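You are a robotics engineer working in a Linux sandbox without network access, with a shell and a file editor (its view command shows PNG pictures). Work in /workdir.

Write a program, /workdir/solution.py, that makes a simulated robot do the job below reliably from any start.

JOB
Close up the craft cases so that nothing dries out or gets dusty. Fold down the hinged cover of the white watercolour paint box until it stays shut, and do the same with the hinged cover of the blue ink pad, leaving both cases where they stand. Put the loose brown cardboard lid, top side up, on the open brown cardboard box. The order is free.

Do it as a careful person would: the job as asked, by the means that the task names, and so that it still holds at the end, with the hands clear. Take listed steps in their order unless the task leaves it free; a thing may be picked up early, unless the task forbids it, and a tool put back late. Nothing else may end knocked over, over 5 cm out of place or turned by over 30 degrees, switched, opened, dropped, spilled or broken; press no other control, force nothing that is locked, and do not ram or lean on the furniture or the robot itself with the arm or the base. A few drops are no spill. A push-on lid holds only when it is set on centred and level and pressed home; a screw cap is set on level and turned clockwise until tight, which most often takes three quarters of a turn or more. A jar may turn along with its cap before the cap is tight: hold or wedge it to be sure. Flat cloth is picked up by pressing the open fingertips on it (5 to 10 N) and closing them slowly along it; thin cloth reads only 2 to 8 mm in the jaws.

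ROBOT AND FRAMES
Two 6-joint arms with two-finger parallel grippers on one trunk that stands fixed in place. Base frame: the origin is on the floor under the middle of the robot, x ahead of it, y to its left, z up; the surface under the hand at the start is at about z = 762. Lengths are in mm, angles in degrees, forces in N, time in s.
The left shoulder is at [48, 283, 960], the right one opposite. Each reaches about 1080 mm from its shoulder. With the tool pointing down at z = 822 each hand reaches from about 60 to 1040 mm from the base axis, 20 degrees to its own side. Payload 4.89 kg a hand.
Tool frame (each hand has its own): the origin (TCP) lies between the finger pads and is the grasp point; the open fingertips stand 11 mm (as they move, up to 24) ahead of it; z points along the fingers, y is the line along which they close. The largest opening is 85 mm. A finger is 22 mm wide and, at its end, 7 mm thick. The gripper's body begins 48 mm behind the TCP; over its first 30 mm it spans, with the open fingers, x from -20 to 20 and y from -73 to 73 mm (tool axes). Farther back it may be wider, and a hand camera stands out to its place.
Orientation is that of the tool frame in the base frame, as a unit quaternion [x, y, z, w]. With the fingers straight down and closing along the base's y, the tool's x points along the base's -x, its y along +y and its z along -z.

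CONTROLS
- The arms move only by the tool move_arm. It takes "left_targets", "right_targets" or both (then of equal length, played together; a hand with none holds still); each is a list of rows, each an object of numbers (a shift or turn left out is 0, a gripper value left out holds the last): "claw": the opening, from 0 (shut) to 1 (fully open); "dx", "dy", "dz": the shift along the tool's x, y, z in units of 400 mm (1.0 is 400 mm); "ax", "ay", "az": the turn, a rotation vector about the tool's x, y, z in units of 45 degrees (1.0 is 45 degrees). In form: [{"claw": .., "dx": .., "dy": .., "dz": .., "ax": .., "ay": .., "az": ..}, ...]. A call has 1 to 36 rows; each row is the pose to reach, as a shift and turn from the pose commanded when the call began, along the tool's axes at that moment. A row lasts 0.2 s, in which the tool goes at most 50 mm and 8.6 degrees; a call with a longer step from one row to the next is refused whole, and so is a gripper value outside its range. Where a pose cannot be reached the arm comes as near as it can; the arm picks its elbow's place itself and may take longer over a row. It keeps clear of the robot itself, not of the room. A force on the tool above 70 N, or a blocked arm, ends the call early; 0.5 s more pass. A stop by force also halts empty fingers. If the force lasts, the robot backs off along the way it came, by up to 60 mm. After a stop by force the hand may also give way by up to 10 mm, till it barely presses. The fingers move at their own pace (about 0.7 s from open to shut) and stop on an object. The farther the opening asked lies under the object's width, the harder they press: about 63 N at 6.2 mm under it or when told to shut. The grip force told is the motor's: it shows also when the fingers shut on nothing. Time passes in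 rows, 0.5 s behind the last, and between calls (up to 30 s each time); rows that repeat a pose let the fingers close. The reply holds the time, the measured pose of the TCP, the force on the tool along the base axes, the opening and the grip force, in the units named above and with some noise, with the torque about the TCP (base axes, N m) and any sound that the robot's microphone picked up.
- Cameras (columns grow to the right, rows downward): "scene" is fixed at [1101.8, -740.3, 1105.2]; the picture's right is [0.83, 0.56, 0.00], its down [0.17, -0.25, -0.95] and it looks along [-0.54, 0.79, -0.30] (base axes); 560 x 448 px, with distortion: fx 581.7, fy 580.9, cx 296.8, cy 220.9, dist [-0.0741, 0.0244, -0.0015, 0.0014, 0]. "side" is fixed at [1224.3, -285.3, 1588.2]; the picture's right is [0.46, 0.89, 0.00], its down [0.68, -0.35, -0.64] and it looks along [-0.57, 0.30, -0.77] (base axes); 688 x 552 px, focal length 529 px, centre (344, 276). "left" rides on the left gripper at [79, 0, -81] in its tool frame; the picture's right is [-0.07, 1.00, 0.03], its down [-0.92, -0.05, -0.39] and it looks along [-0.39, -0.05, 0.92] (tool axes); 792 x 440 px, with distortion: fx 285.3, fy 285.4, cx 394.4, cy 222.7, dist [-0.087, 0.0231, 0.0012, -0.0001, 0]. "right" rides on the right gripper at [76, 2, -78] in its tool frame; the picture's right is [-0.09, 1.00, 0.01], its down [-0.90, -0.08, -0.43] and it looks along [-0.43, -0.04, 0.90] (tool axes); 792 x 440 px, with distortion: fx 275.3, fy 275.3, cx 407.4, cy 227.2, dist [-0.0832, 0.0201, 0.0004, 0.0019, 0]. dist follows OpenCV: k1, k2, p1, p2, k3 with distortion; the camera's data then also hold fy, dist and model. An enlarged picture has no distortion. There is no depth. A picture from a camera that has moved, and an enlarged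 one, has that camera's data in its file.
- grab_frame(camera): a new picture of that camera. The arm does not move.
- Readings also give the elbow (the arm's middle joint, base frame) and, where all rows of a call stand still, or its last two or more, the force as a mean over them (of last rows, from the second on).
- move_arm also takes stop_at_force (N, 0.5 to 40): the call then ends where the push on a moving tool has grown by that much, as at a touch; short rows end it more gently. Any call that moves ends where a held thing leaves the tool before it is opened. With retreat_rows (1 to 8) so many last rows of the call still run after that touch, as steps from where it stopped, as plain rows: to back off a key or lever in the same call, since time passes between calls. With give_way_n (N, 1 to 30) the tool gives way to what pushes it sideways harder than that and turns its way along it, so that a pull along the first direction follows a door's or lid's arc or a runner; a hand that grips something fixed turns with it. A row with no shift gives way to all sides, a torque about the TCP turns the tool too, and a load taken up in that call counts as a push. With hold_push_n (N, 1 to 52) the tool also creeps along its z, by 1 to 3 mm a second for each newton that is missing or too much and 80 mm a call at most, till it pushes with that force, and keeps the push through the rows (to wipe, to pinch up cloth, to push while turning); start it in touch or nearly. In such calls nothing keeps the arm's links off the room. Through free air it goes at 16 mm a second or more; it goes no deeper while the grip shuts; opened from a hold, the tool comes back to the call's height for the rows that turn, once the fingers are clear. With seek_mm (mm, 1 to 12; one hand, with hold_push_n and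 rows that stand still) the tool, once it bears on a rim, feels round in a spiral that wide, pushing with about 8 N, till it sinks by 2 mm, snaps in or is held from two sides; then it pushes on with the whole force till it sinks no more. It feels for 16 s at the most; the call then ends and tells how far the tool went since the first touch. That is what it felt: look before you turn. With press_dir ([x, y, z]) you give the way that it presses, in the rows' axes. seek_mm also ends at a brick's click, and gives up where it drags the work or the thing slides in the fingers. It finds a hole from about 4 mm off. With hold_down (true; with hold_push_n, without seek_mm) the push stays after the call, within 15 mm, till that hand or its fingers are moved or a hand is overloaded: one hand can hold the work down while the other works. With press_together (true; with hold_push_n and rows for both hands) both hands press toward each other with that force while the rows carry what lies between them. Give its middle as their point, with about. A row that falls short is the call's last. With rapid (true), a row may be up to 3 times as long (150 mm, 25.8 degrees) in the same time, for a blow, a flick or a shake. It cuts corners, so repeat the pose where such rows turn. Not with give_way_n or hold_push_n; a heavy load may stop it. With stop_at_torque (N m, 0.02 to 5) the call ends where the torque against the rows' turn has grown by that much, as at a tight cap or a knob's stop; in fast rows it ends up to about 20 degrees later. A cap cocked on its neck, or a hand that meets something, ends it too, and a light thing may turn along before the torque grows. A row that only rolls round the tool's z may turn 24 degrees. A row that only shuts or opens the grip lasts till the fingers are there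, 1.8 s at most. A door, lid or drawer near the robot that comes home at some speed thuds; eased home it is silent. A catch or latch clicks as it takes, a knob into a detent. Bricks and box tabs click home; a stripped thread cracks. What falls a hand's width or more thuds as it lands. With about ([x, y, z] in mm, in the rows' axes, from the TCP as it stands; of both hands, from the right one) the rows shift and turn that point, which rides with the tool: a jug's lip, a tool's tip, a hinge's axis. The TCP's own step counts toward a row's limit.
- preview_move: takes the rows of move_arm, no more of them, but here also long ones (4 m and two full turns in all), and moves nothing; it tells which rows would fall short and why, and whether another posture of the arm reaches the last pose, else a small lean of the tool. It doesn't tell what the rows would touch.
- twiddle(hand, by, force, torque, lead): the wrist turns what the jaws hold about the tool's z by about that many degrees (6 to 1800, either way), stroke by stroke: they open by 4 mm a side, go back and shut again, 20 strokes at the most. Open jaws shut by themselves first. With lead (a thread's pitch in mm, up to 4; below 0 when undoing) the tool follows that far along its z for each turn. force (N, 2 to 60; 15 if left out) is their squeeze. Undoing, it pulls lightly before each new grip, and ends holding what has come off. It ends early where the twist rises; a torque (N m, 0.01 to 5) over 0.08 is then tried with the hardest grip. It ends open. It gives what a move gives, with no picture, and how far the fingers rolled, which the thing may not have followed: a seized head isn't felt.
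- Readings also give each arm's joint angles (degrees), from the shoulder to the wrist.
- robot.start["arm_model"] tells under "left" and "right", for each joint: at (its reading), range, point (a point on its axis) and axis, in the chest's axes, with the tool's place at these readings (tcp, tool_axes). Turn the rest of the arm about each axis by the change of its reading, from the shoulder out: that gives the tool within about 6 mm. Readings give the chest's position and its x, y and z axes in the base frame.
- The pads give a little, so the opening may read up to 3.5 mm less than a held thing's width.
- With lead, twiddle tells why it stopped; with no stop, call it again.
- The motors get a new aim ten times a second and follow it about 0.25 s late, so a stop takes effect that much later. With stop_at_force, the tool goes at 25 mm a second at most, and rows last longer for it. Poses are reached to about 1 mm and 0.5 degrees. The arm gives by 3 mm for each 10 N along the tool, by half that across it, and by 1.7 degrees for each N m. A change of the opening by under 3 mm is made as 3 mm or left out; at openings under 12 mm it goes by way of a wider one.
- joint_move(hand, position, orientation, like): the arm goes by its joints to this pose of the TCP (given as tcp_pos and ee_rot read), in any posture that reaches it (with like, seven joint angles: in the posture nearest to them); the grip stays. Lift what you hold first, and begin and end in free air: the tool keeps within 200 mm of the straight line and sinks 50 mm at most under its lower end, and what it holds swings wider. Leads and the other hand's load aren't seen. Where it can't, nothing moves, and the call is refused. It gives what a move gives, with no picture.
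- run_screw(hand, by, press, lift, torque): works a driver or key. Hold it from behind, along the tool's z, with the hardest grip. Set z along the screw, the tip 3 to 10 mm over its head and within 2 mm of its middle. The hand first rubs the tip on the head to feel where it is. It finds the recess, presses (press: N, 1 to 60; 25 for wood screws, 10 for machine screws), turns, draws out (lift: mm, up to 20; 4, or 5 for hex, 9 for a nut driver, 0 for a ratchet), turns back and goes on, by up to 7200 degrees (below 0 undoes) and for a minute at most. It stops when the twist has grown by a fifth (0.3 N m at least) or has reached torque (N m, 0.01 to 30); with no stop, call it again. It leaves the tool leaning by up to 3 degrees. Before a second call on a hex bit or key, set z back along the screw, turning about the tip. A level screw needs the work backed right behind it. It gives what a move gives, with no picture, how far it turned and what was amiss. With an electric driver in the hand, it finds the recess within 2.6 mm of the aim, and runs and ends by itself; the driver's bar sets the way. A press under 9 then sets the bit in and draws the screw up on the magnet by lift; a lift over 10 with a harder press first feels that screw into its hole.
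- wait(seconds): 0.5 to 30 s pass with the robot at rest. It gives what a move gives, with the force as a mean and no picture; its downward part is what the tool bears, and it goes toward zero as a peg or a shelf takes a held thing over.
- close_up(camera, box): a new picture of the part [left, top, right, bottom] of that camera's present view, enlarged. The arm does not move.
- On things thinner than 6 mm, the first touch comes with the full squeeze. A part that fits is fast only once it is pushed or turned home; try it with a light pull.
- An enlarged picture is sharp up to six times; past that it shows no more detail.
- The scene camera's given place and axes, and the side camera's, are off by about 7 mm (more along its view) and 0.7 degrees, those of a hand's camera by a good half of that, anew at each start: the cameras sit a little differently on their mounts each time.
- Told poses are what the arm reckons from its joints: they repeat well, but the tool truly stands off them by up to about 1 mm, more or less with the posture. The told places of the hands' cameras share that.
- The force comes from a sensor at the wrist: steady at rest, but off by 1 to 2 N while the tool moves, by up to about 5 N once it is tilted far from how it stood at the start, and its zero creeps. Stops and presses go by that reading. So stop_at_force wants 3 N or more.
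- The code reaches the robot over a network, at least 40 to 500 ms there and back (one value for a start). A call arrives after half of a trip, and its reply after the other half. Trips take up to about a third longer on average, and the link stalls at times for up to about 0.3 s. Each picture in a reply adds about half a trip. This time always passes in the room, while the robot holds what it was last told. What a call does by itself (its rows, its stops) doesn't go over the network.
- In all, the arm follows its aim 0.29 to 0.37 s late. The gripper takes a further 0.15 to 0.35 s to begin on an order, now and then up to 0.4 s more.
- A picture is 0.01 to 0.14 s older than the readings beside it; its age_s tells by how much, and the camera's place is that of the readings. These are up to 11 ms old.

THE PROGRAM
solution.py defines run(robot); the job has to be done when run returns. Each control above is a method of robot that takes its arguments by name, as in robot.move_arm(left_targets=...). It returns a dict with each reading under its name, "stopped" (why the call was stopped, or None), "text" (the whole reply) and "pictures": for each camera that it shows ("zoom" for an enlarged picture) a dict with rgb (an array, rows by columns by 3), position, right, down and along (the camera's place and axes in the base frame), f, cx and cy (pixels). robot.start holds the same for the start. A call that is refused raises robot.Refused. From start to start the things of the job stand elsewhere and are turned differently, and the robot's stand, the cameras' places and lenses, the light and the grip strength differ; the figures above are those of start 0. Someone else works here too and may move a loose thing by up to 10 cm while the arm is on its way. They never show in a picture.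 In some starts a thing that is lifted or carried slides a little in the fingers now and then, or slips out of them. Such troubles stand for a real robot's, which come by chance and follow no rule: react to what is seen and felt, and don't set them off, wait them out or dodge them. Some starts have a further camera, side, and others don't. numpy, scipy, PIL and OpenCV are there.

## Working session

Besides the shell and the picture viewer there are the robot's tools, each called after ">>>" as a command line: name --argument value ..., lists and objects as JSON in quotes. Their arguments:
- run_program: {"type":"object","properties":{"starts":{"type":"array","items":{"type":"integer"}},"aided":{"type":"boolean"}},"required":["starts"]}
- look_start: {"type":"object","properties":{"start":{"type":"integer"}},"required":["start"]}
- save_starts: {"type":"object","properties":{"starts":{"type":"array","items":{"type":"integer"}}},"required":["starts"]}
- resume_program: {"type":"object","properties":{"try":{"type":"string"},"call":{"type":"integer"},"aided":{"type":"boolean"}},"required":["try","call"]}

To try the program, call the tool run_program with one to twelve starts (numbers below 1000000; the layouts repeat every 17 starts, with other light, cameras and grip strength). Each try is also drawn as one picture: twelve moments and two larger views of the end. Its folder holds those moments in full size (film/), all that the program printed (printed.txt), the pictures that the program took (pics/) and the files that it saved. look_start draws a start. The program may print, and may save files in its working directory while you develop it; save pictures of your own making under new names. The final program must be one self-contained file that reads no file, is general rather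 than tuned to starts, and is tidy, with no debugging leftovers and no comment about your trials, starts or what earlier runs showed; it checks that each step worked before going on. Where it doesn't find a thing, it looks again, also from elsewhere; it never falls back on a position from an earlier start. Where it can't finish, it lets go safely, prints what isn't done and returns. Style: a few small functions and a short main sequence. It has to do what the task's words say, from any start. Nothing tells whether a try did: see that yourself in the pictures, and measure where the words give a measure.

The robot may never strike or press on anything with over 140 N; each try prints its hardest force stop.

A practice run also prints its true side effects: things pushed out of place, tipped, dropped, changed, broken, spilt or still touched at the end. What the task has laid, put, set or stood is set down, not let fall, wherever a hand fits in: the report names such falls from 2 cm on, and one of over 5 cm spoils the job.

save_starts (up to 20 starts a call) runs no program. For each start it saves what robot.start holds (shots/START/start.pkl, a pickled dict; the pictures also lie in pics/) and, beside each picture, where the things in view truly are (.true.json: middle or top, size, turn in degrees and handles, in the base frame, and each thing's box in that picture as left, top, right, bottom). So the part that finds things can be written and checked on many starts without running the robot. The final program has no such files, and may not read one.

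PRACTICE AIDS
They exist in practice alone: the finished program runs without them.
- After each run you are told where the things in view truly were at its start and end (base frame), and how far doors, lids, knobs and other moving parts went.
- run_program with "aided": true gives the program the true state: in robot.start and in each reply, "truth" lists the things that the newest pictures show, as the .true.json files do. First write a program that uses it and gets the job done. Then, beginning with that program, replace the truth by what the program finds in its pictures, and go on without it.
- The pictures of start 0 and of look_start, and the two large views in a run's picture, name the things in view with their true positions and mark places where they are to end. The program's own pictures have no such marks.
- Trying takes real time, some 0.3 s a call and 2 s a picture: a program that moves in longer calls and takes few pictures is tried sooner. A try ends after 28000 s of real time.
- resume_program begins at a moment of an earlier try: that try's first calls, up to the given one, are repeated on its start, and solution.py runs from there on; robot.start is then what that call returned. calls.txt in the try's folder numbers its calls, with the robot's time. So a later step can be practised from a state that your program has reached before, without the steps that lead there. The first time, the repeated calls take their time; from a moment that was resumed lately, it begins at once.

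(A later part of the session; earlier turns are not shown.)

```bash
cd /workdir; cat > truth.py <<'E'
import json,glob,pickle
def truth(s):
    T={}
    for f in sorted(glob.glob(f'/workdir/shots/{s}/pics/*.true.json')):
        for t in json.load(open(f))['things']: T[t['name']]=t
    return T
def start(s): return pickle.load(open(f'/workdir/shots/{s}/start.pkl','rb'))
E
python3 -c "
from truth import *
for s in range(17):
    T=truth(s); d=start(s)
    print('==',s,list(d['pictures']),d['left_tcp_pos'],d['right_tcp_pos'],d['left_ee_rot'],d['chest position'],d['chest axes'][0])
    for n in sorted(T):
        t=T[n]; print('   ',n,{k:v for k,v in t.items() if k not in('name','box','moves','shut_open')})
"
```

```text
== 0 ['scene', 'right', 'left', 'side'] [646.5, 234.0, 1033.4] [613.8, -380.0, 1071.5] [0.0, 1.0, 0.0, 0.001] [0.1, -0.0, 959.9] [1.0, -0.0005, 0.0]
    felt pen {'centre': [955.0, 283.0, 769.0], 'size': [12.0, 12.0, 125.0], 'yaw': -176.0, 'tilt': 90, 'foot_top_z': [760.0, 777.0]}
    gift box {'centre': [818.0, 57.0, 782.0], 'size': [100.0, 70.0, 40.0], 'yaw': -8.0, 'tilt': 0, 'foot_top_z': [762.0, 802.0]}
    gift box lid {'centre': [810.0, 427.0, 770.0], 'size': [108.0, 78.0, 16.0], 'yaw': -83.0, 'tilt': 0, 'foot_top_z': [762.0, 778.0]}
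    ink pad {'centre': [786.0, -364.0, 769.0], 'size': [110.0, 74.0, 14.0], 'yaw': -95.0, 'tilt': 0, 'foot_top_z': [762.0, 776.0]}
    ink pad lid {'centre': [832.0, -368.0, 805.0], 'handles': [[837.0, -369.0, 841.0]], 'axis': [0.08, 1.0, 0.0], 'pivot': [820.0, -367.0, 770.0], 'now': 100.2}
    paint box {'centre': [806.0, -115.0, 768.0], 'size': [166.0, 70.0, 11.0], 'yaw': -95.0, 'tilt': 0, 'foot_top_z': [762.0, 774.0]}
    paint box lid {'centre': [850.0, -119.0, 803.0], 'handles': [[855.0, -119.0, 836.0]], 'axis': [0.08, 1.0, 0.0], 'pivot': [839.0, -118.0, 771.0], 'now': 100.5}
    pen cap {'centre': [959.0, 229.0, 768.0], 'size': [13.0, 15.0, 36.0], 'yaw': -176.0, 'tilt': 90, 'foot_top_z': [758.0, 778.0]}
== 1 ['scene', 'right', 'left', 'side'] [537.2, 294.5, 1085.1] [555.9, -269.8, 1032.6] [0.0, 1.0, 0.0, 0.0] [-0.1, -0.1, 960.1] [1.0, -0.0002, 0.0]
    gift box {'centre': [714.0, 382.0, 788.0], 'size': [100.0, 70.0, 40.0], 'yaw': -125.0, 'tilt': 0, 'foot_top_z': [768.0, 808.0]}
    gift box lid {'centre': [810.0, 596.0, 776.0], 'size': [108.0, 78.0, 16.0], 'yaw': -128.0, 'tilt': 0, 'foot_top_z': [768.0, 784.0]}
    ink pad {'centre': [826.0, -252.0, 775.0], 'size': [110.0, 74.0, 14.0], 'yaw': -85.0, 'tilt': 0, 'foot_top_z': [768.0, 782.0]}
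    ink pad lid {'centre': [873.0, -247.0, 811.0], 'handles': [[878.0, -247.0, 847.0]], 'axis': [-0.09, 1.0, 0.0], 'pivot': [861.0, -249.0, 776.0], 'now': 100.2}
    paint box {'centre': [803.0, -3.0, 774.0], 'size': [163.0, 68.0, 11.0], 'yaw': -85.0, 'tilt': 0, 'foot_top_z': [768.0, 779.0]}
    paint box lid {'centre': [846.0, 1.0, 808.0], 'handles': [[850.0, 2.0, 841.0]], 'axis': [-0.09, 1.0, 0.0], 'pivot': [835.0, 0.0, 776.0], 'now': 100.4}
== 2 ['scene', 'right', 'left', 'side'] [527.2, 190.3, 1069.5] [574.6, -350.3, 1026.0] [0.0, 1.0, 0.0, 0.0] [0.0, -0.0, 960.0] [1.0, 0.0, 0.0]
    gift box {'centre': [647.0, -20.0, 789.0], 'size': [100.0, 70.0, 40.0], 'yaw': -177.0, 'tilt': 0, 'foot_top_z': [769.0, 809.0]}
    gift box lid {'centre': [704.0, 306.0, 777.0], 'size': [108.0, 78.0, 16.0], 'yaw': -85.0, 'tilt': 0, 'foot_top_z': [769.0, 785.0]}
    ink pad {'centre': [804.0, -280.0, 776.0], 'size': [110.0, 74.0, 14.0], 'yaw': -85.0, 'tilt': 0, 'foot_top_z': [769.0, 783.0]}
    ink pad lid {'centre': [851.0, -276.0, 812.0], 'handles': [[855.0, -275.0, 847.0]], 'axis': [-0.08, 1.0, 0.0], 'pivot': [839.0, -277.0, 777.0], 'now': 100.2}
    paint box {'centre': [783.0, -30.0, 774.0], 'size': [153.0, 64.0, 10.0], 'yaw': -85.0, 'tilt': 0, 'foot_top_z': [769.0, 779.0]}
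    paint box lid {'centre': [823.0, -27.0, 806.0], 'handles': [[828.0, -27.0, 837.0]], 'axis': [-0.08, 1.0, 0.0], 'pivot': [813.0, -28.0, 776.0], 'now': 100.2}
== 3 ['scene', 'right', 'left', 'side'] [544.5, 133.7, 1040.7] [524.9, -290.6, 1020.0] [0.0, 1.0, 0.0, 0.0] [0.0, -0.1, 960.0] [1.0, 0.0, 0.0]
    gift box {'centre': [634.0, 218.0, 780.0], 'size': [100.0, 70.0, 40.0], 'yaw': 57.0, 'tilt': 0, 'foot_top_z': [760.0, 800.0]}
    gift box lid {'centre': [804.0, 513.0, 768.0], 'size': [108.0, 78.0, 16.0], 'yaw': -127.0, 'tilt': 0, 'foot_top_z': [760.0, 776.0]}
    ink pad {'centre': [775.0, -346.0, 766.0], 'size': [110.0, 74.0, 14.0], 'yaw': -92.0, 'tilt': 0, 'foot_top_z': [760.0, 773.0]}
    ink pad lid {'centre': [822.0, -348.0, 802.0], 'handles': [[827.0, -348.0, 838.0]], 'axis': [0.04, 1.0, 0.0], 'pivot': [810.0, -348.0, 768.0], 'now': 100.2}
    paint box {'centre': [785.0, -96.0, 765.0], 'size': [171.0, 72.0, 12.0], 'yaw': -92.0, 'tilt': 0, 'foot_top_z': [760.0, 771.0]}
    paint box lid {'centre': [830.0, -98.0, 801.0], 'handles': [[835.0, -98.0, 835.0]], 'axis': [0.04, 1.0, 0.0], 'pivot': [818.0, -98.0, 768.0], 'now': 100.8}
== 4 ['scene', 'right', 'left', 'side'] [630.3, 146.5, 1067.4] [517.4, -324.2, 1068.5] [0.0, 1.0, 0.0, 0.001] [0.0, -0.0, 960.0] [1.0, 0.0, 0.0]
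    felt pen {'centre': [897.0, 323.0, 762.0], 'size': [12.0, 12.0, 125.0], 'yaw': -172.0, 'tilt': 90, 'foot_top_z': [754.0, 771.0]}
    gift box {'centre': [780.0, 129.0, 776.0], 'size': [100.0, 70.0, 40.0], 'yaw': -160.0, 'tilt': 0, 'foot_top_z': [756.0, 796.0]}
    gift box lid {'centre': [802.0, 303.0, 764.0], 'size': [108.0, 78.0, 16.0], 'yaw': 9.0, 'tilt': 0, 'foot_top_z': [756.0, 772.0]}
    ink pad {'centre': [766.0, -333.0, 763.0], 'size': [110.0, 74.0, 14.0], 'yaw': -91.0, 'tilt': 0, 'foot_top_z': [756.0, 770.0]}
    ink pad lid {'centre': [813.0, -334.0, 799.0], 'handles': [[818.0, -334.0, 834.0]], 'axis': [0.02, 1.0, 0.0], 'pivot': [801.0, -333.0, 764.0], 'now': 100.2}
    paint box {'centre': [772.0, -83.0, 762.0], 'size': [174.0, 73.0, 12.0], 'yaw': -91.0, 'tilt': 0, 'foot_top_z': [756.0, 768.0]}
    paint box lid {'centre': [819.0, -84.0, 798.0], 'handles': [[824.0, -84.0, 833.0]], 'axis': [0.02, 1.0, 0.0], 'pivot': [806.0, -83.0, 765.0], 'now': 101.2}
    pen cap {'centre': [904.0, 270.0, 762.0], 'size': [13.0, 15.0, 36.0], 'yaw': -172.0, 'tilt': 90, 'foot_top_z': [752.0, 772.0]}
== 5 ['scene', 'right', 'left', 'side'] [641.3, 232.5, 1057.8] [607.0, -258.1, 1009.6] [0.0, 1.0, 0.0, 0.0] [0.1, -0.0, 960.0] [1.0, 0.0002, 0.0]
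    clothes peg {'centre': [959.0, 292.0, 771.0], 'size': [70.0, 10.0, 9.0], 'yaw': -82.0, 'tilt': 0, 'foot_top_z': [767.0, 776.0]}
    felt pen {'centre': [851.0, 335.0, 773.0], 'size': [12.0, 12.0, 125.0], 'yaw': -170.0, 'tilt': 90, 'foot_top_z': [764.0, 782.0]}
    gift box {'centre': [741.0, 208.0, 787.0], 'size': [100.0, 70.0, 40.0], 'yaw': 82.0, 'tilt': 0, 'foot_top_z': [767.0, 807.0]}
    gift box lid {'centre': [631.0, 419.0, 775.0], 'size': [108.0, 78.0, 16.0], 'yaw': 3.0, 'tilt': 0, 'foot_top_z': [767.0, 783.0]}
    glue cap {'centre': [970.0, -391.0, 841.0], 'size': [24.0, 23.0, 23.0], 'yaw': -89.0, 'tilt': 0, 'foot_top_z': [829.0, 852.0]}
    glue stick {'centre': [970.0, -391.0, 810.0], 'size': [22.0, 22.0, 61.0], 'yaw': -89.0, 'tilt': 0, 'foot_top_z': [779.0, 840.0]}
    ink pad {'centre': [750.0, -326.0, 774.0], 'size': [110.0, 74.0, 14.0], 'yaw': -89.0, 'tilt': 0, 'foot_top_z': [767.0, 781.0]}
    ink pad lid {'centre': [797.0, -325.0, 810.0], 'handles': [[802.0, -325.0, 845.0]], 'axis': [-0.02, 1.0, 0.0], 'pivot': [785.0, -325.0, 775.0], 'now': 100.2}
    paint box {'centre': [744.0, -76.0, 772.0], 'size': [153.0, 64.0, 10.0], 'yaw': -89.0, 'tilt': 0, 'foot_top_z': [767.0, 777.0]}
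    paint box lid {'centre': [785.0, -75.0, 804.0], 'handles': [[789.0, -75.0, 834.0]], 'axis': [-0.02, 1.0, 0.0], 'pivot': [774.0, -76.0, 774.0], 'now': 100.2}
    paper circle {'centre': [907.0, -473.0, 767.0], 'corners': [[926.0, -491.0, 767.0], [925.0, -453.0, 767.0], [887.0, -454.0, 767.0], [888.0, -492.0, 767.0]], 'top_z': 767.0, 'own_corners': [[887.0, -454.0, 767.0], [888.0, -492.0, 767.0], [926.0, -491.0, 767.0], [925.0, -453.0, 767.0]], 'lies_open': 1.0}
    peg's sprung half {'centre': [960.0, 286.0, 777.0], 'handles': [[955.0, 319.0, 780.0]], 'axis': [-0.99, -0.15, 0.0], 'pivot': [959.0, 289.0, 773.0], 'now': -0.0}
    pen cap {'centre': [861.0, 282.0, 773.0], 'size': [13.0, 15.0, 36.0], 'yaw': -170.0, 'tilt': 90, 'foot_top_z': [763.0, 783.0]}
== 6 ['scene', 'right', 'left', 'side'] [667.9, 275.0, 1015.2] [568.5, -230.2, 1038.6] [0.0, 1.0, 0.0, 0.001] [-0.1, -0.1, 960.0] [1.0, 0.0, 0.0]
    clothes peg {'centre': [923.0, 413.0, 770.0], 'size': [70.0, 10.0, 9.0], 'yaw': -49.0, 'tilt': 0, 'foot_top_z': [766.0, 775.0]}
    felt pen {'centre': [853.0, 424.0, 772.0], 'size': [12.0, 12.0, 125.0], 'yaw': -169.0, 'tilt': 90, 'foot_top_z': [764.0, 781.0]}
    gift box {'centre': [609.0, 86.0, 786.0], 'size': [100.0, 70.0, 40.0], 'yaw': -110.0, 'tilt': 0, 'foot_top_z': [766.0, 806.0]}
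    gift box lid {'centre': [744.0, 450.0, 774.0], 'size': [108.0, 78.0, 16.0], 'yaw': -176.0, 'tilt': 0, 'foot_top_z': [766.0, 782.0]}
    ink pad {'centre': [763.0, -239.0, 773.0], 'size': [110.0, 74.0, 14.0], 'yaw': -88.0, 'tilt': 0, 'foot_top_z': [766.0, 780.0]}
    ink pad lid {'centre': [810.0, -237.0, 809.0], 'handles': [[815.0, -237.0, 844.0]], 'axis': [-0.04, 1.0, 0.0], 'pivot': [798.0, -237.0, 774.0], 'now': 100.2}
    paint box {'centre': [753.0, 11.0, 772.0], 'size': [168.0, 70.0, 11.0], 'yaw': -88.0, 'tilt': 0, 'foot_top_z': [766.0, 777.0]}
    paint box lid {'centre': [798.0, 13.0, 807.0], 'handles': [[803.0, 13.0, 841.0]], 'axis': [-0.04, 1.0, 0.0], 'pivot': [786.0, 12.0, 774.0], 'now': 100.6}
    paper strip {'centre': [1016.0, 189.0, 767.0], 'corners': [[1164.0, 184.0, 769.0], [1164.0, 206.0, 769.0], [867.0, 196.0, 767.0], [868.0, 170.0, 767.0]], 'top_z': 769.0, 'own_corners': [[1164.0, 206.0, 769.0], [867.0, 196.0, 767.0], [868.0, 170.0, 767.0], [1164.0, 184.0, 769.0]], 'lies_open': 1.0}
    peg's sprung half {'centre': [927.0, 409.0, 777.0], 'handles': [[905.0, 434.0, 779.0]], 'axis': [-0.76, -0.65, 0.0], 'pivot': [925.0, 411.0, 773.0], 'now': -0.0}
    pen cap {'centre': [864.0, 371.0, 772.0], 'size': [13.0, 15.0, 36.0], 'yaw': -169.0, 'tilt': 90, 'foot_top_z': [762.0, 782.0]}
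== 7 ['scene', 'right', 'left', 'side'] [563.1, 274.8, 986.0] [702.8, -256.0, 976.3] [0.001, 1.0, 0.0, 0.0] [0.2, -0.0, 960.3] [1.0, -0.0001, 0.0]
    felt pen {'centre': [820.0, 471.0, 762.0], 'size': [12.0, 12.0, 125.0], 'yaw': -164.0, 'tilt': 90, 'foot_top_z': [754.0, 771.0]}
    gift box {'centre': [639.0, 82.0, 776.0], 'size': [100.0, 70.0, 40.0], 'yaw': 87.0, 'tilt': 0, 'foot_top_z': [756.0, 796.0]}
    gift box lid {'centre': [586.0, 379.0, 764.0], 'size': [108.0, 78.0, 16.0], 'yaw': -62.0, 'tilt': 0, 'foot_top_z': [756.0, 772.0]}
    glue cap {'centre': [1009.0, -240.0, 830.0], 'size': [24.0, 23.0, 23.0], 'yaw': -83.0, 'tilt': 0, 'foot_top_z': [818.0, 841.0]}
    glue stick {'centre': [1009.0, -240.0, 799.0], 'size': [22.0, 22.0, 61.0], 'yaw': -83.0, 'tilt': 0, 'foot_top_z': [768.0, 829.0]}
    glue stick knob {'centre': [1009.0, -240.0, 762.0], 'handles': [[1009.0, -240.0, 762.0]], 'axis': [0.0, 0.0, 1.0], 'pivot': [1009.0, -240.0, 756.0], 'now': -0.0}
    ink pad {'centre': [785.0, -197.0, 763.0], 'size': [110.0, 74.0, 14.0], 'yaw': -83.0, 'tilt': 0, 'foot_top_z': [756.0, 770.0]}
    ink pad lid {'centre': [831.0, -191.0, 799.0], 'handles': [[836.0, -191.0, 834.0]], 'axis': [-0.12, 0.99, 0.0], 'pivot': [819.0, -193.0, 764.0], 'now': 100.2}
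    paint box {'centre': [754.0, 51.0, 762.0], 'size': [167.0, 70.0, 11.0], 'yaw': -83.0, 'tilt': 0, 'foot_top_z': [756.0, 767.0]}
    paint box lid {'centre': [799.0, 57.0, 797.0], 'handles': [[803.0, 57.0, 830.0]], 'axis': [-0.12, 0.99, 0.0], 'pivot': [787.0, 55.0, 764.0], 'now': 100.5}
    paper circle {'centre': [954.0, -327.0, 756.0], 'corners': [[976.0, -344.0, 756.0], [971.0, -306.0, 756.0], [933.0, -311.0, 756.0], [938.0, -348.0, 756.0]], 'top_z': 756.0, 'own_corners': [[933.0, -311.0, 756.0], [938.0, -348.0, 756.0], [976.0, -344.0, 756.0], [971.0, -306.0, 756.0]], 'lies_open': 1.0}
    paper slip {'centre': [959.0, -448.0, 756.0], 'corners': [[1005.0, -492.0, 756.0], [985.0, -389.0, 756.0], [913.0, -403.0, 756.0], [933.0, -506.0, 756.0]], 'top_z': 756.0, 'own_corners': [[913.0, -403.0, 756.0], [933.0, -506.0, 756.0], [1005.0, -492.0, 756.0], [985.0, -389.0, 756.0]], 'lies_open': 1.0}
    paper strip {'centre': [1035.0, -61.0, 756.0], 'corners': [[1133.0, 52.0, 757.0], [1113.0, 67.0, 757.0], [938.0, -174.0, 757.0], [959.0, -190.0, 757.0]], 'top_z': 757.0, 'own_corners': [[1113.0, 67.0, 757.0], [938.0, -174.0, 757.0], [959.0, -190.0, 757.0], [1133.0, 52.0, 757.0]], 'lies_open': 1.0}
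    pen cap {'centre': [835.0, 419.0, 762.0], 'size': [13.0, 15.0, 36.0], 'yaw': -164.0, 'tilt': 90, 'foot_top_z': [752.0, 772.0]}
== 8 ['scene', 'right', 'left', 'side'] [619.4, 293.5, 1006.3] [527.7, -188.5, 997.2] [-0.002, 1.0, -0.001, 0.0] [0.0, -0.0, 960.0] [1.0, 0.0, 0.0]
    felt pen {'centre': [902.0, 425.0, 764.0], 'size': [12.0, 12.0, 125.0], 'yaw': -167.0, 'tilt': 90, 'foot_top_z': [756.0, 773.0]}
    gift box {'centre': [749.0, 430.0, 778.0], 'size': [100.0, 70.0, 40.0], 'yaw': -178.0, 'tilt': 0, 'foot_top_z': [758.0, 798.0]}
    gift box lid {'centre': [814.0, 330.0, 766.0], 'size': [108.0, 78.0, 16.0], 'yaw': 23.0, 'tilt': 0, 'foot_top_z': [758.0, 774.0]}
    ink pad {'centre': [839.0, -241.0, 765.0], 'size': [110.0, 74.0, 14.0], 'yaw': -85.0, 'tilt': 0, 'foot_top_z': [758.0, 772.0]}
    ink pad lid {'centre': [885.0, -237.0, 801.0], 'handles': [[890.0, -237.0, 836.0]], 'axis': [-0.08, 1.0, 0.0], 'pivot': [873.0, -238.0, 766.0], 'now': 100.2}
    paint box {'centre': [819.0, 8.0, 764.0], 'size': [164.0, 69.0, 11.0], 'yaw': -85.0, 'tilt': 0, 'foot_top_z': [758.0, 769.0]}
    paint box lid {'centre': [862.0, 12.0, 798.0], 'handles': [[867.0, 12.0, 831.0]], 'axis': [-0.08, 1.0, 0.0], 'pivot': [851.0, 11.0, 766.0], 'now': 100.4}
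    pen cap {'centre': [915.0, 372.0, 764.0], 'size': [13.0, 15.0, 36.0], 'yaw': -167.0, 'tilt': 90, 'foot_top_z': [754.0, 774.0]}
== 9 ['scene', 'right', 'left', 'side'] [548.6, 115.4, 1068.6] [634.5, -469.2, 982.9] [0.0, 1.0, 0.0, 0.0] [-0.1, 0.1, 959.9] [1.0, 0.0, 0.0]
    gift box {'centre': [804.0, 106.0, 780.0], 'size': [100.0, 70.0, 40.0], 'yaw': -16.0, 'tilt': 0, 'foot_top_z': [760.0, 800.0]}
    gift box lid {'centre': [733.0, 422.0, 768.0], 'size': [108.0, 78.0, 16.0], 'yaw': 2.0, 'tilt': 0, 'foot_top_z': [760.0, 776.0]}
    glue cap {'centre': [941.0, -470.0, 834.0], 'size': [24.0, 23.0, 23.0], 'yaw': -94.0, 'tilt': 0, 'foot_top_z': [822.0, 845.0]}
    glue stick {'centre': [941.0, -470.0, 803.0], 'size': [22.0, 22.0, 61.0], 'yaw': -94.0, 'tilt': 0, 'foot_top_z': [772.0, 833.0]}
    glue stick knob {'centre': [941.0, -470.0, 766.0], 'handles': [[941.0, -470.0, 766.0]], 'axis': [0.0, 0.0, 1.0], 'pivot': [941.0, -470.0, 760.0], 'now': -0.0}
    ink pad {'centre': [729.0, -383.0, 767.0], 'size': [110.0, 74.0, 14.0], 'yaw': -94.0, 'tilt': 0, 'foot_top_z': [760.0, 774.0]}
    ink pad lid {'centre': [775.0, -387.0, 803.0], 'handles': [[780.0, -387.0, 838.0]], 'axis': [0.08, 1.0, 0.0], 'pivot': [764.0, -386.0, 768.0], 'now': 100.2}
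    paint box {'centre': [748.0, -134.0, 766.0], 'size': [166.0, 69.0, 11.0], 'yaw': -94.0, 'tilt': 0, 'foot_top_z': [760.0, 771.0]}
    paint box lid {'centre': [792.0, -138.0, 800.0], 'handles': [[797.0, -138.0, 833.0]], 'axis': [0.08, 1.0, 0.0], 'pivot': [781.0, -137.0, 768.0], 'now': 100.5}
    paper circle {'centre': [870.0, -545.0, 760.0], 'corners': [[887.0, -565.0, 760.0], [890.0, -527.0, 760.0], [852.0, -524.0, 760.0], [849.0, -562.0, 760.0]], 'top_z': 760.0, 'own_corners': [[852.0, -524.0, 760.0], [849.0, -562.0, 760.0], [887.0, -565.0, 760.0], [890.0, -527.0, 760.0]], 'lies_open': 1.0}
    paper slip {'centre': [850.0, -664.0, 760.0], 'corners': [[887.0, -717.0, 760.0], [888.0, -612.0, 760.0], [814.0, -611.0, 760.0], [813.0, -716.0, 760.0]], 'top_z': 760.0, 'own_corners': [[814.0, -611.0, 760.0], [813.0, -716.0, 760.0], [887.0, -717.0, 760.0], [888.0, -612.0, 760.0]], 'lies_open': 1.0}
== 10 ['scene', 'right', 'left', 'side'] [550.6, 105.3, 1000.5] [666.0, -449.2, 1002.1] [0.0, 1.0, 0.0, 0.0] [0.0, -0.0, 959.9] [1.0, -0.0001, 0.0]
    gift box {'centre': [735.0, 178.0, 786.0], 'size': [100.0, 70.0, 40.0], 'yaw': -104.0, 'tilt': 0, 'foot_top_z': [766.0, 806.0]}
    gift box lid {'centre': [721.0, 344.0, 774.0], 'size': [108.0, 78.0, 16.0], 'yaw': -67.0, 'tilt': 0, 'foot_top_z': [766.0, 782.0]}
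    glue cap {'centre': [956.0, -445.0, 840.0], 'size': [24.0, 23.0, 23.0], 'yaw': -96.0, 'tilt': 0, 'foot_top_z': [829.0, 852.0]}
    glue stick {'centre': [956.0, -445.0, 809.0], 'size': [22.0, 22.0, 61.0], 'yaw': -96.0, 'tilt': 0, 'foot_top_z': [779.0, 840.0]}
    glue stick knob {'centre': [956.0, -445.0, 772.0], 'handles': [[956.0, -445.0, 772.0]], 'axis': [0.0, 0.0, 1.0], 'pivot': [956.0, -445.0, 766.0], 'now': -0.0}
    ink pad {'centre': [747.0, -353.0, 773.0], 'size': [110.0, 74.0, 14.0], 'yaw': -96.0, 'tilt': 0, 'foot_top_z': [766.0, 780.0]}
    ink pad lid {'centre': [793.0, -358.0, 809.0], 'handles': [[798.0, -358.0, 844.0]], 'axis': [0.1, 0.99, 0.0], 'pivot': [781.0, -356.0, 774.0], 'now': 100.2}
    mixing dish {'centre': [949.0, -675.0, 777.0], 'size': [84.0, 82.0, 21.0], 'yaw': -130.0, 'tilt': 0, 'foot_top_z': [766.0, 788.0]}
    paint box {'centre': [772.0, -104.0, 771.0], 'size': [153.0, 64.0, 10.0], 'yaw': -96.0, 'tilt': 0, 'foot_top_z': [766.0, 776.0]}
    paint box lid {'centre': [812.0, -108.0, 804.0], 'handles': [[816.0, -109.0, 834.0]], 'axis': [0.1, 0.99, 0.0], 'pivot': [802.0, -107.0, 774.0], 'now': 100.2}
    paper circle {'centre': [884.0, -518.0, 766.0], 'corners': [[901.0, -538.0, 766.0], [904.0, -501.0, 766.0], [867.0, -497.0, 766.0], [863.0, -535.0, 766.0]], 'top_z': 766.0, 'own_corners': [[867.0, -497.0, 766.0], [863.0, -535.0, 766.0], [901.0, -538.0, 766.0], [904.0, -501.0, 766.0]], 'lies_open': 1.0}
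    paper slip {'centre': [862.0, -636.0, 766.0], 'corners': [[897.0, -690.0, 766.0], [900.0, -585.0, 766.0], [826.0, -582.0, 766.0], [823.0, -687.0, 766.0]], 'top_z': 766.0, 'own_corners': [[826.0, -582.0, 766.0], [823.0, -687.0, 766.0], [897.0, -690.0, 766.0], [900.0, -585.0, 766.0]], 'lies_open': 1.0}
    wooden disc {'centre': [824.0, -760.0, 769.0], 'size': [60.0, 60.0, 6.0], 'yaw': -84.0, 'tilt': 0, 'foot_top_z': [766.0, 772.0]}
== 11 ['scene', 'right', 'left', 'side'] [693.4, 246.4, 1028.3] [693.6, -247.1, 976.6] [0.0, 1.0, 0.0, 0.0] [-0.0, 0.1, 960.0] [1.0, 0.0, 0.0]
    felt pen {'centre': [892.0, 421.0, 771.0], 'size': [12.0, 12.0, 125.0], 'yaw': -165.0, 'tilt': 90, 'foot_top_z': [762.0, 780.0]}
    gift box {'centre': [677.0, 197.0, 785.0], 'size': [100.0, 70.0, 40.0], 'yaw': 57.0, 'tilt': 0, 'foot_top_z': [765.0, 805.0]}
    gift box lid {'centre': [690.0, 427.0, 773.0], 'size': [108.0, 78.0, 16.0], 'yaw': 103.0, 'tilt': 0, 'foot_top_z': [765.0, 781.0]}
    glue cap {'centre': [1073.0, -293.0, 839.0], 'size': [24.0, 23.0, 23.0], 'yaw': -84.0, 'tilt': 0, 'foot_top_z': [827.0, 850.0]}
    glue stick {'centre': [1073.0, -293.0, 808.0], 'size': [22.0, 22.0, 61.0], 'yaw': -84.0, 'tilt': 0, 'foot_top_z': [777.0, 838.0]}
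    glue stick knob {'centre': [1073.0, -293.0, 771.0], 'handles': [[1073.0, -293.0, 771.0]], 'axis': [0.0, 0.0, 1.0], 'pivot': [1073.0, -293.0, 765.0], 'now': -0.0}
    ink pad {'centre': [848.0, -247.0, 772.0], 'size': [110.0, 74.0, 14.0], 'yaw': -84.0, 'tilt': 0, 'foot_top_z': [765.0, 779.0]}
    ink pad lid {'centre': [895.0, -242.0, 808.0], 'handles': [[900.0, -241.0, 843.0]], 'axis': [-0.11, 0.99, 0.0], 'pivot': [883.0, -243.0, 773.0], 'now': 100.2}
    paint box {'centre': [821.0, 2.0, 770.0], 'size': [167.0, 70.0, 11.0], 'yaw': -84.0, 'tilt': 0, 'foot_top_z': [765.0, 776.0]}
    paint box lid {'centre': [865.0, 7.0, 805.0], 'handles': [[870.0, 7.0, 839.0]], 'axis': [-0.11, 0.99, 0.0], 'pivot': [854.0, 5.0, 773.0], 'now': 100.5}
    paper circle {'centre': [1017.0, -379.0, 765.0], 'corners': [[1038.0, -396.0, 765.0], [1033.0, -358.0, 765.0], [996.0, -362.0, 765.0], [1000.0, -400.0, 765.0]], 'top_z': 765.0, 'own_corners': [[996.0, -362.0, 765.0], [1000.0, -400.0, 765.0], [1038.0, -396.0, 765.0], [1033.0, -358.0, 765.0]], 'lies_open': 1.0}
    paper strip {'centre': [1058.0, 261.0, 766.0], 'corners': [[1207.0, 281.0, 765.0], [1198.0, 307.0, 766.0], [911.0, 238.0, 766.0], [918.0, 212.0, 767.0]], 'top_z': 767.0, 'own_corners': [[1198.0, 307.0, 766.0], [911.0, 238.0, 766.0], [918.0, 212.0, 767.0], [1207.0, 281.0, 765.0]], 'lies_open': 1.0}
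    pen cap {'centre': [906.0, 369.0, 771.0], 'size': [13.0, 15.0, 36.0], 'yaw': -165.0, 'tilt': 90, 'foot_top_z': [761.0, 781.0]}
== 12 ['scene', 'right', 'left', 'side'] [557.7, 55.5, 1061.5] [562.3, -380.9, 1031.8] [0.0, 1.0, 0.0, 0.0] [-0.1, -0.0, 960.1] [1.0, 0.0002, 0.0]
    gift box {'centre': [612.0, -79.0, 776.0], 'size': [100.0, 70.0, 40.0], 'yaw': 27.0, 'tilt': 0, 'foot_top_z': [756.0, 796.0]}
    gift box lid {'centre': [699.0, 158.0, 764.0], 'size': [108.0, 78.0, 16.0], 'yaw': 152.0, 'tilt': 0, 'foot_top_z': [756.0, 772.0]}
    glue cap {'centre': [941.0, -448.0, 830.0], 'size': [24.0, 23.0, 23.0], 'yaw': -93.0, 'tilt': 0, 'foot_top_z': [819.0, 842.0]}
    ink pad {'centre': [727.0, -369.0, 763.0], 'size': [110.0, 74.0, 14.0], 'yaw': -93.0, 'tilt': 0, 'foot_top_z': [756.0, 770.0]}
    ink pad lid {'centre': [773.0, -371.0, 799.0], 'handles': [[778.0, -371.0, 834.0]], 'axis': [0.04, 1.0, 0.0], 'pivot': [762.0, -370.0, 764.0], 'now': 100.2}
    paint box {'centre': [738.0, -119.0, 762.0], 'size': [159.0, 66.0, 11.0], 'yaw': -93.0, 'tilt': 0, 'foot_top_z': [756.0, 767.0]}
    paint box lid {'centre': [780.0, -121.0, 795.0], 'handles': [[784.0, -121.0, 827.0]], 'axis': [0.04, 1.0, 0.0], 'pivot': [769.0, -120.0, 764.0], 'now': 100.3}
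    paper circle {'centre': [873.0, -525.0, 756.0], 'corners': [[891.0, -545.0, 756.0], [893.0, -507.0, 756.0], [855.0, -506.0, 756.0], [853.0, -544.0, 756.0]], 'top_z': 756.0, 'own_corners': [[855.0, -506.0, 756.0], [853.0, -544.0, 756.0], [891.0, -545.0, 756.0], [893.0, -507.0, 756.0]], 'lies_open': 1.0}
== 13 ['scene', 'right', 'left', 'side'] [527.9, 189.4, 1060.2] [577.6, -190.7, 1045.2] [-0.001, 1.0, 0.0, 0.0] [-0.3, 0.0, 960.0] [1.0, -0.0002, 0.0]
    gift box {'centre': [751.0, 304.0, 773.0], 'size': [100.0, 70.0, 40.0], 'yaw': 52.0, 'tilt': 0, 'foot_top_z': [753.0, 793.0]}
    gift box lid {'centre': [749.0, 541.0, 761.0], 'size': [108.0, 78.0, 16.0], 'yaw': -47.0, 'tilt': 0, 'foot_top_z': [753.0, 769.0]}
    ink pad {'centre': [806.0, -277.0, 760.0], 'size': [110.0, 74.0, 14.0], 'yaw': -89.0, 'tilt': 0, 'foot_top_z': [753.0, 767.0]}
    ink pad lid {'centre': [853.0, -276.0, 796.0], 'handles': [[858.0, -276.0, 831.0]], 'axis': [-0.01, 1.0, 0.0], 'pivot': [841.0, -276.0, 761.0], 'now': 100.2}
    paint box {'centre': [803.0, -27.0, 759.0], 'size': [157.0, 66.0, 11.0], 'yaw': -89.0, 'tilt': 0, 'foot_top_z': [753.0, 764.0]}
    paint box lid {'centre': [844.0, -26.0, 792.0], 'handles': [[849.0, -26.0, 823.0]], 'axis': [-0.01, 1.0, 0.0], 'pivot': [834.0, -26.0, 761.0], 'now': 100.2}
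== 14 ['scene', 'right', 'left', 'side'] [605.0, 367.8, 1023.9] [520.5, -208.7, 1022.7] [0.0, 1.0, 0.0, 0.001] [0.0, 0.0, 960.0] [1.0, -0.0002, 0.0]
    clothes peg {'centre': [929.0, 480.0, 760.0], 'size': [77.0, 11.0, 10.0], 'yaw': -75.0, 'tilt': 0, 'foot_top_z': [755.0, 765.0]}
    felt pen {'centre': [814.0, 467.0, 761.0], 'size': [12.0, 12.0, 125.0], 'yaw': -167.0, 'tilt': 90, 'foot_top_z': [753.0, 770.0]}
    gift box {'centre': [551.0, 238.0, 775.0], 'size': [100.0, 70.0, 40.0], 'yaw': -166.0, 'tilt': 0, 'foot_top_z': [755.0, 795.0]}
    gift box lid {'centre': [640.0, 603.0, 763.0], 'size': [108.0, 78.0, 16.0], 'yaw': -117.0, 'tilt': 0, 'foot_top_z': [755.0, 771.0]}
    ink pad {'centre': [748.0, -198.0, 762.0], 'size': [110.0, 74.0, 14.0], 'yaw': -86.0, 'tilt': 0, 'foot_top_z': [755.0, 769.0]}
    ink pad lid {'centre': [794.0, -195.0, 798.0], 'handles': [[799.0, -194.0, 833.0]], 'axis': [-0.07, 1.0, 0.0], 'pivot': [783.0, -196.0, 763.0], 'now': 100.2}
    paint box {'centre': [729.0, 51.0, 760.0], 'size': [157.0, 66.0, 11.0], 'yaw': -86.0, 'tilt': 0, 'foot_top_z': [755.0, 765.0]}
    paint box lid {'centre': [770.0, 54.0, 793.0], 'handles': [[775.0, 54.0, 824.0]], 'axis': [-0.07, 1.0, 0.0], 'pivot': [760.0, 53.0, 762.0], 'now': 100.2}
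    peg's sprung half {'centre': [931.0, 474.0, 767.0], 'handles': [[922.0, 509.0, 769.0]], 'axis': [-0.97, -0.26, 0.0], 'pivot': [930.0, 477.0, 762.0], 'now': -0.0}
    pen cap {'centre': [827.0, 415.0, 761.0], 'size': [13.0, 15.0, 36.0], 'yaw': -167.0, 'tilt': 90, 'foot_top_z': [751.0, 771.0]}
== 15 ['scene', 'right', 'left', 'side'] [594.1, 191.6, 1063.7] [498.4, -324.2, 1072.8] [0.001, 1.0, 0.001, 0.0] [-0.0, -0.2, 959.9] [1.0, 0.0, 0.0]
    felt pen {'centre': [894.0, 310.0, 775.0], 'size': [12.0, 12.0, 125.0], 'yaw': -174.0, 'tilt': 90, 'foot_top_z': [767.0, 784.0]}
    gift box {'centre': [665.0, 72.0, 789.0], 'size': [100.0, 70.0, 40.0], 'yaw': -62.0, 'tilt': 0, 'foot_top_z': [769.0, 809.0]}
    gift box lid {'centre': [793.0, 414.0, 777.0], 'size': [108.0, 78.0, 16.0], 'yaw': 85.0, 'tilt': 0, 'foot_top_z': [769.0, 785.0]}
    ink pad {'centre': [745.0, -342.0, 776.0], 'size': [110.0, 74.0, 14.0], 'yaw': -93.0, 'tilt': 0, 'foot_top_z': [769.0, 783.0]}
    ink pad lid {'centre': [791.0, -345.0, 812.0], 'handles': [[796.0, -345.0, 847.0]], 'axis': [0.05, 1.0, 0.0], 'pivot': [780.0, -344.0, 777.0], 'now': 100.2}
    paint box {'centre': [757.0, -93.0, 774.0], 'size': [161.0, 67.0, 11.0], 'yaw': -93.0, 'tilt': 0, 'foot_top_z': [769.0, 780.0]}
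    paint box lid {'centre': [800.0, -95.0, 808.0], 'handles': [[805.0, -95.0, 840.0]], 'axis': [0.05, 1.0, 0.0], 'pivot': [789.0, -94.0, 777.0], 'now': 100.3}
    pen cap {'centre': [900.0, 256.0, 775.0], 'size': [13.0, 15.0, 36.0], 'yaw': -174.0, 'tilt': 90, 'foot_top_z': [765.0, 785.0]}
== 16 ['scene', 'right', 'left', 'side'] [557.6, 64.6, 1084.5] [492.7, -358.9, 1043.9] [0.0, 1.0, 0.0, 0.001] [0.1, 0.1, 960.0] [1.0, 0.0, 0.0]
    gift box {'centre': [715.0, 80.0, 786.0], 'size': [100.0, 70.0, 40.0], 'yaw': 137.0, 'tilt': 0, 'foot_top_z': [766.0, 806.0]}
    gift box lid {'centre': [768.0, 294.0, 774.0], 'size': [108.0, 78.0, 16.0], 'yaw': -52.0, 'tilt': 0, 'foot_top_z': [766.0, 782.0]}
    ink pad {'centre': [693.0, -366.0, 773.0], 'size': [110.0, 74.0, 14.0], 'yaw': -95.0, 'tilt': 0, 'foot_top_z': [766.0, 780.0]}
    ink pad lid {'centre': [740.0, -370.0, 809.0], 'handles': [[745.0, -371.0, 845.0]], 'axis': [0.09, 1.0, 0.0], 'pivot': [728.0, -369.0, 774.0], 'now': 100.2}
    paint box {'centre': [716.0, -117.0, 772.0], 'size': [175.0, 73.0, 12.0], 'yaw': -95.0, 'tilt': 0, 'foot_top_z': [766.0, 778.0]}
    paint box lid {'centre': [763.0, -121.0, 809.0], 'handles': [[768.0, -122.0, 844.0]], 'axis': [0.09, 1.0, 0.0], 'pivot': [750.0, -120.0, 775.0], 'now': 101.4}
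```

```bash
cd /workdir; mkdir -p v; cat > mont.py <<'E'
import cv2,numpy as np
def mont(ims,cols,path,scale=1.0,labels=None):
    ims=[cv2.resize(i,None,fx=scale,fy=scale,interpolation=cv2.INTER_AREA if scale<1 else cv2.INTER_CUBIC) for i in ims]
    h=max(i.shape[0] for i in ims); w=max(i.shape[1] for i in ims)
    rows=(len(ims)+cols-1)//cols
    M=np.zeros((rows*h,cols*w,3),np.uint8)
    for k,i in enumerate(ims):
        if i.ndim==2: i=np.dstack([i]*3)
        i=np.ascontiguousarray(i)
        if labels: cv2.putText(i,str(labels[k]),(4,16),0,0.55,(255,255,0),2)
        M[k//cols*h:k//cols*h+i.shape[0],k%cols*w:k%cols*w+i.shape[1]]=i
    cv2.imwrite(path,M[:,:,::-1])
E
python3 -c "
from truth import *; from mont import *
mont([start(s)['pictures']['side']['rgb'] for s in range(1,17)],4,'v/side.jpg',0.7,list(range(1,17)))
mont([start(s)['pictures']['left']['rgb'] for s in range(1,16)],3,'v/left.jpg',0.8,list(range(1,17)))
"
```

```text
(no output)
```

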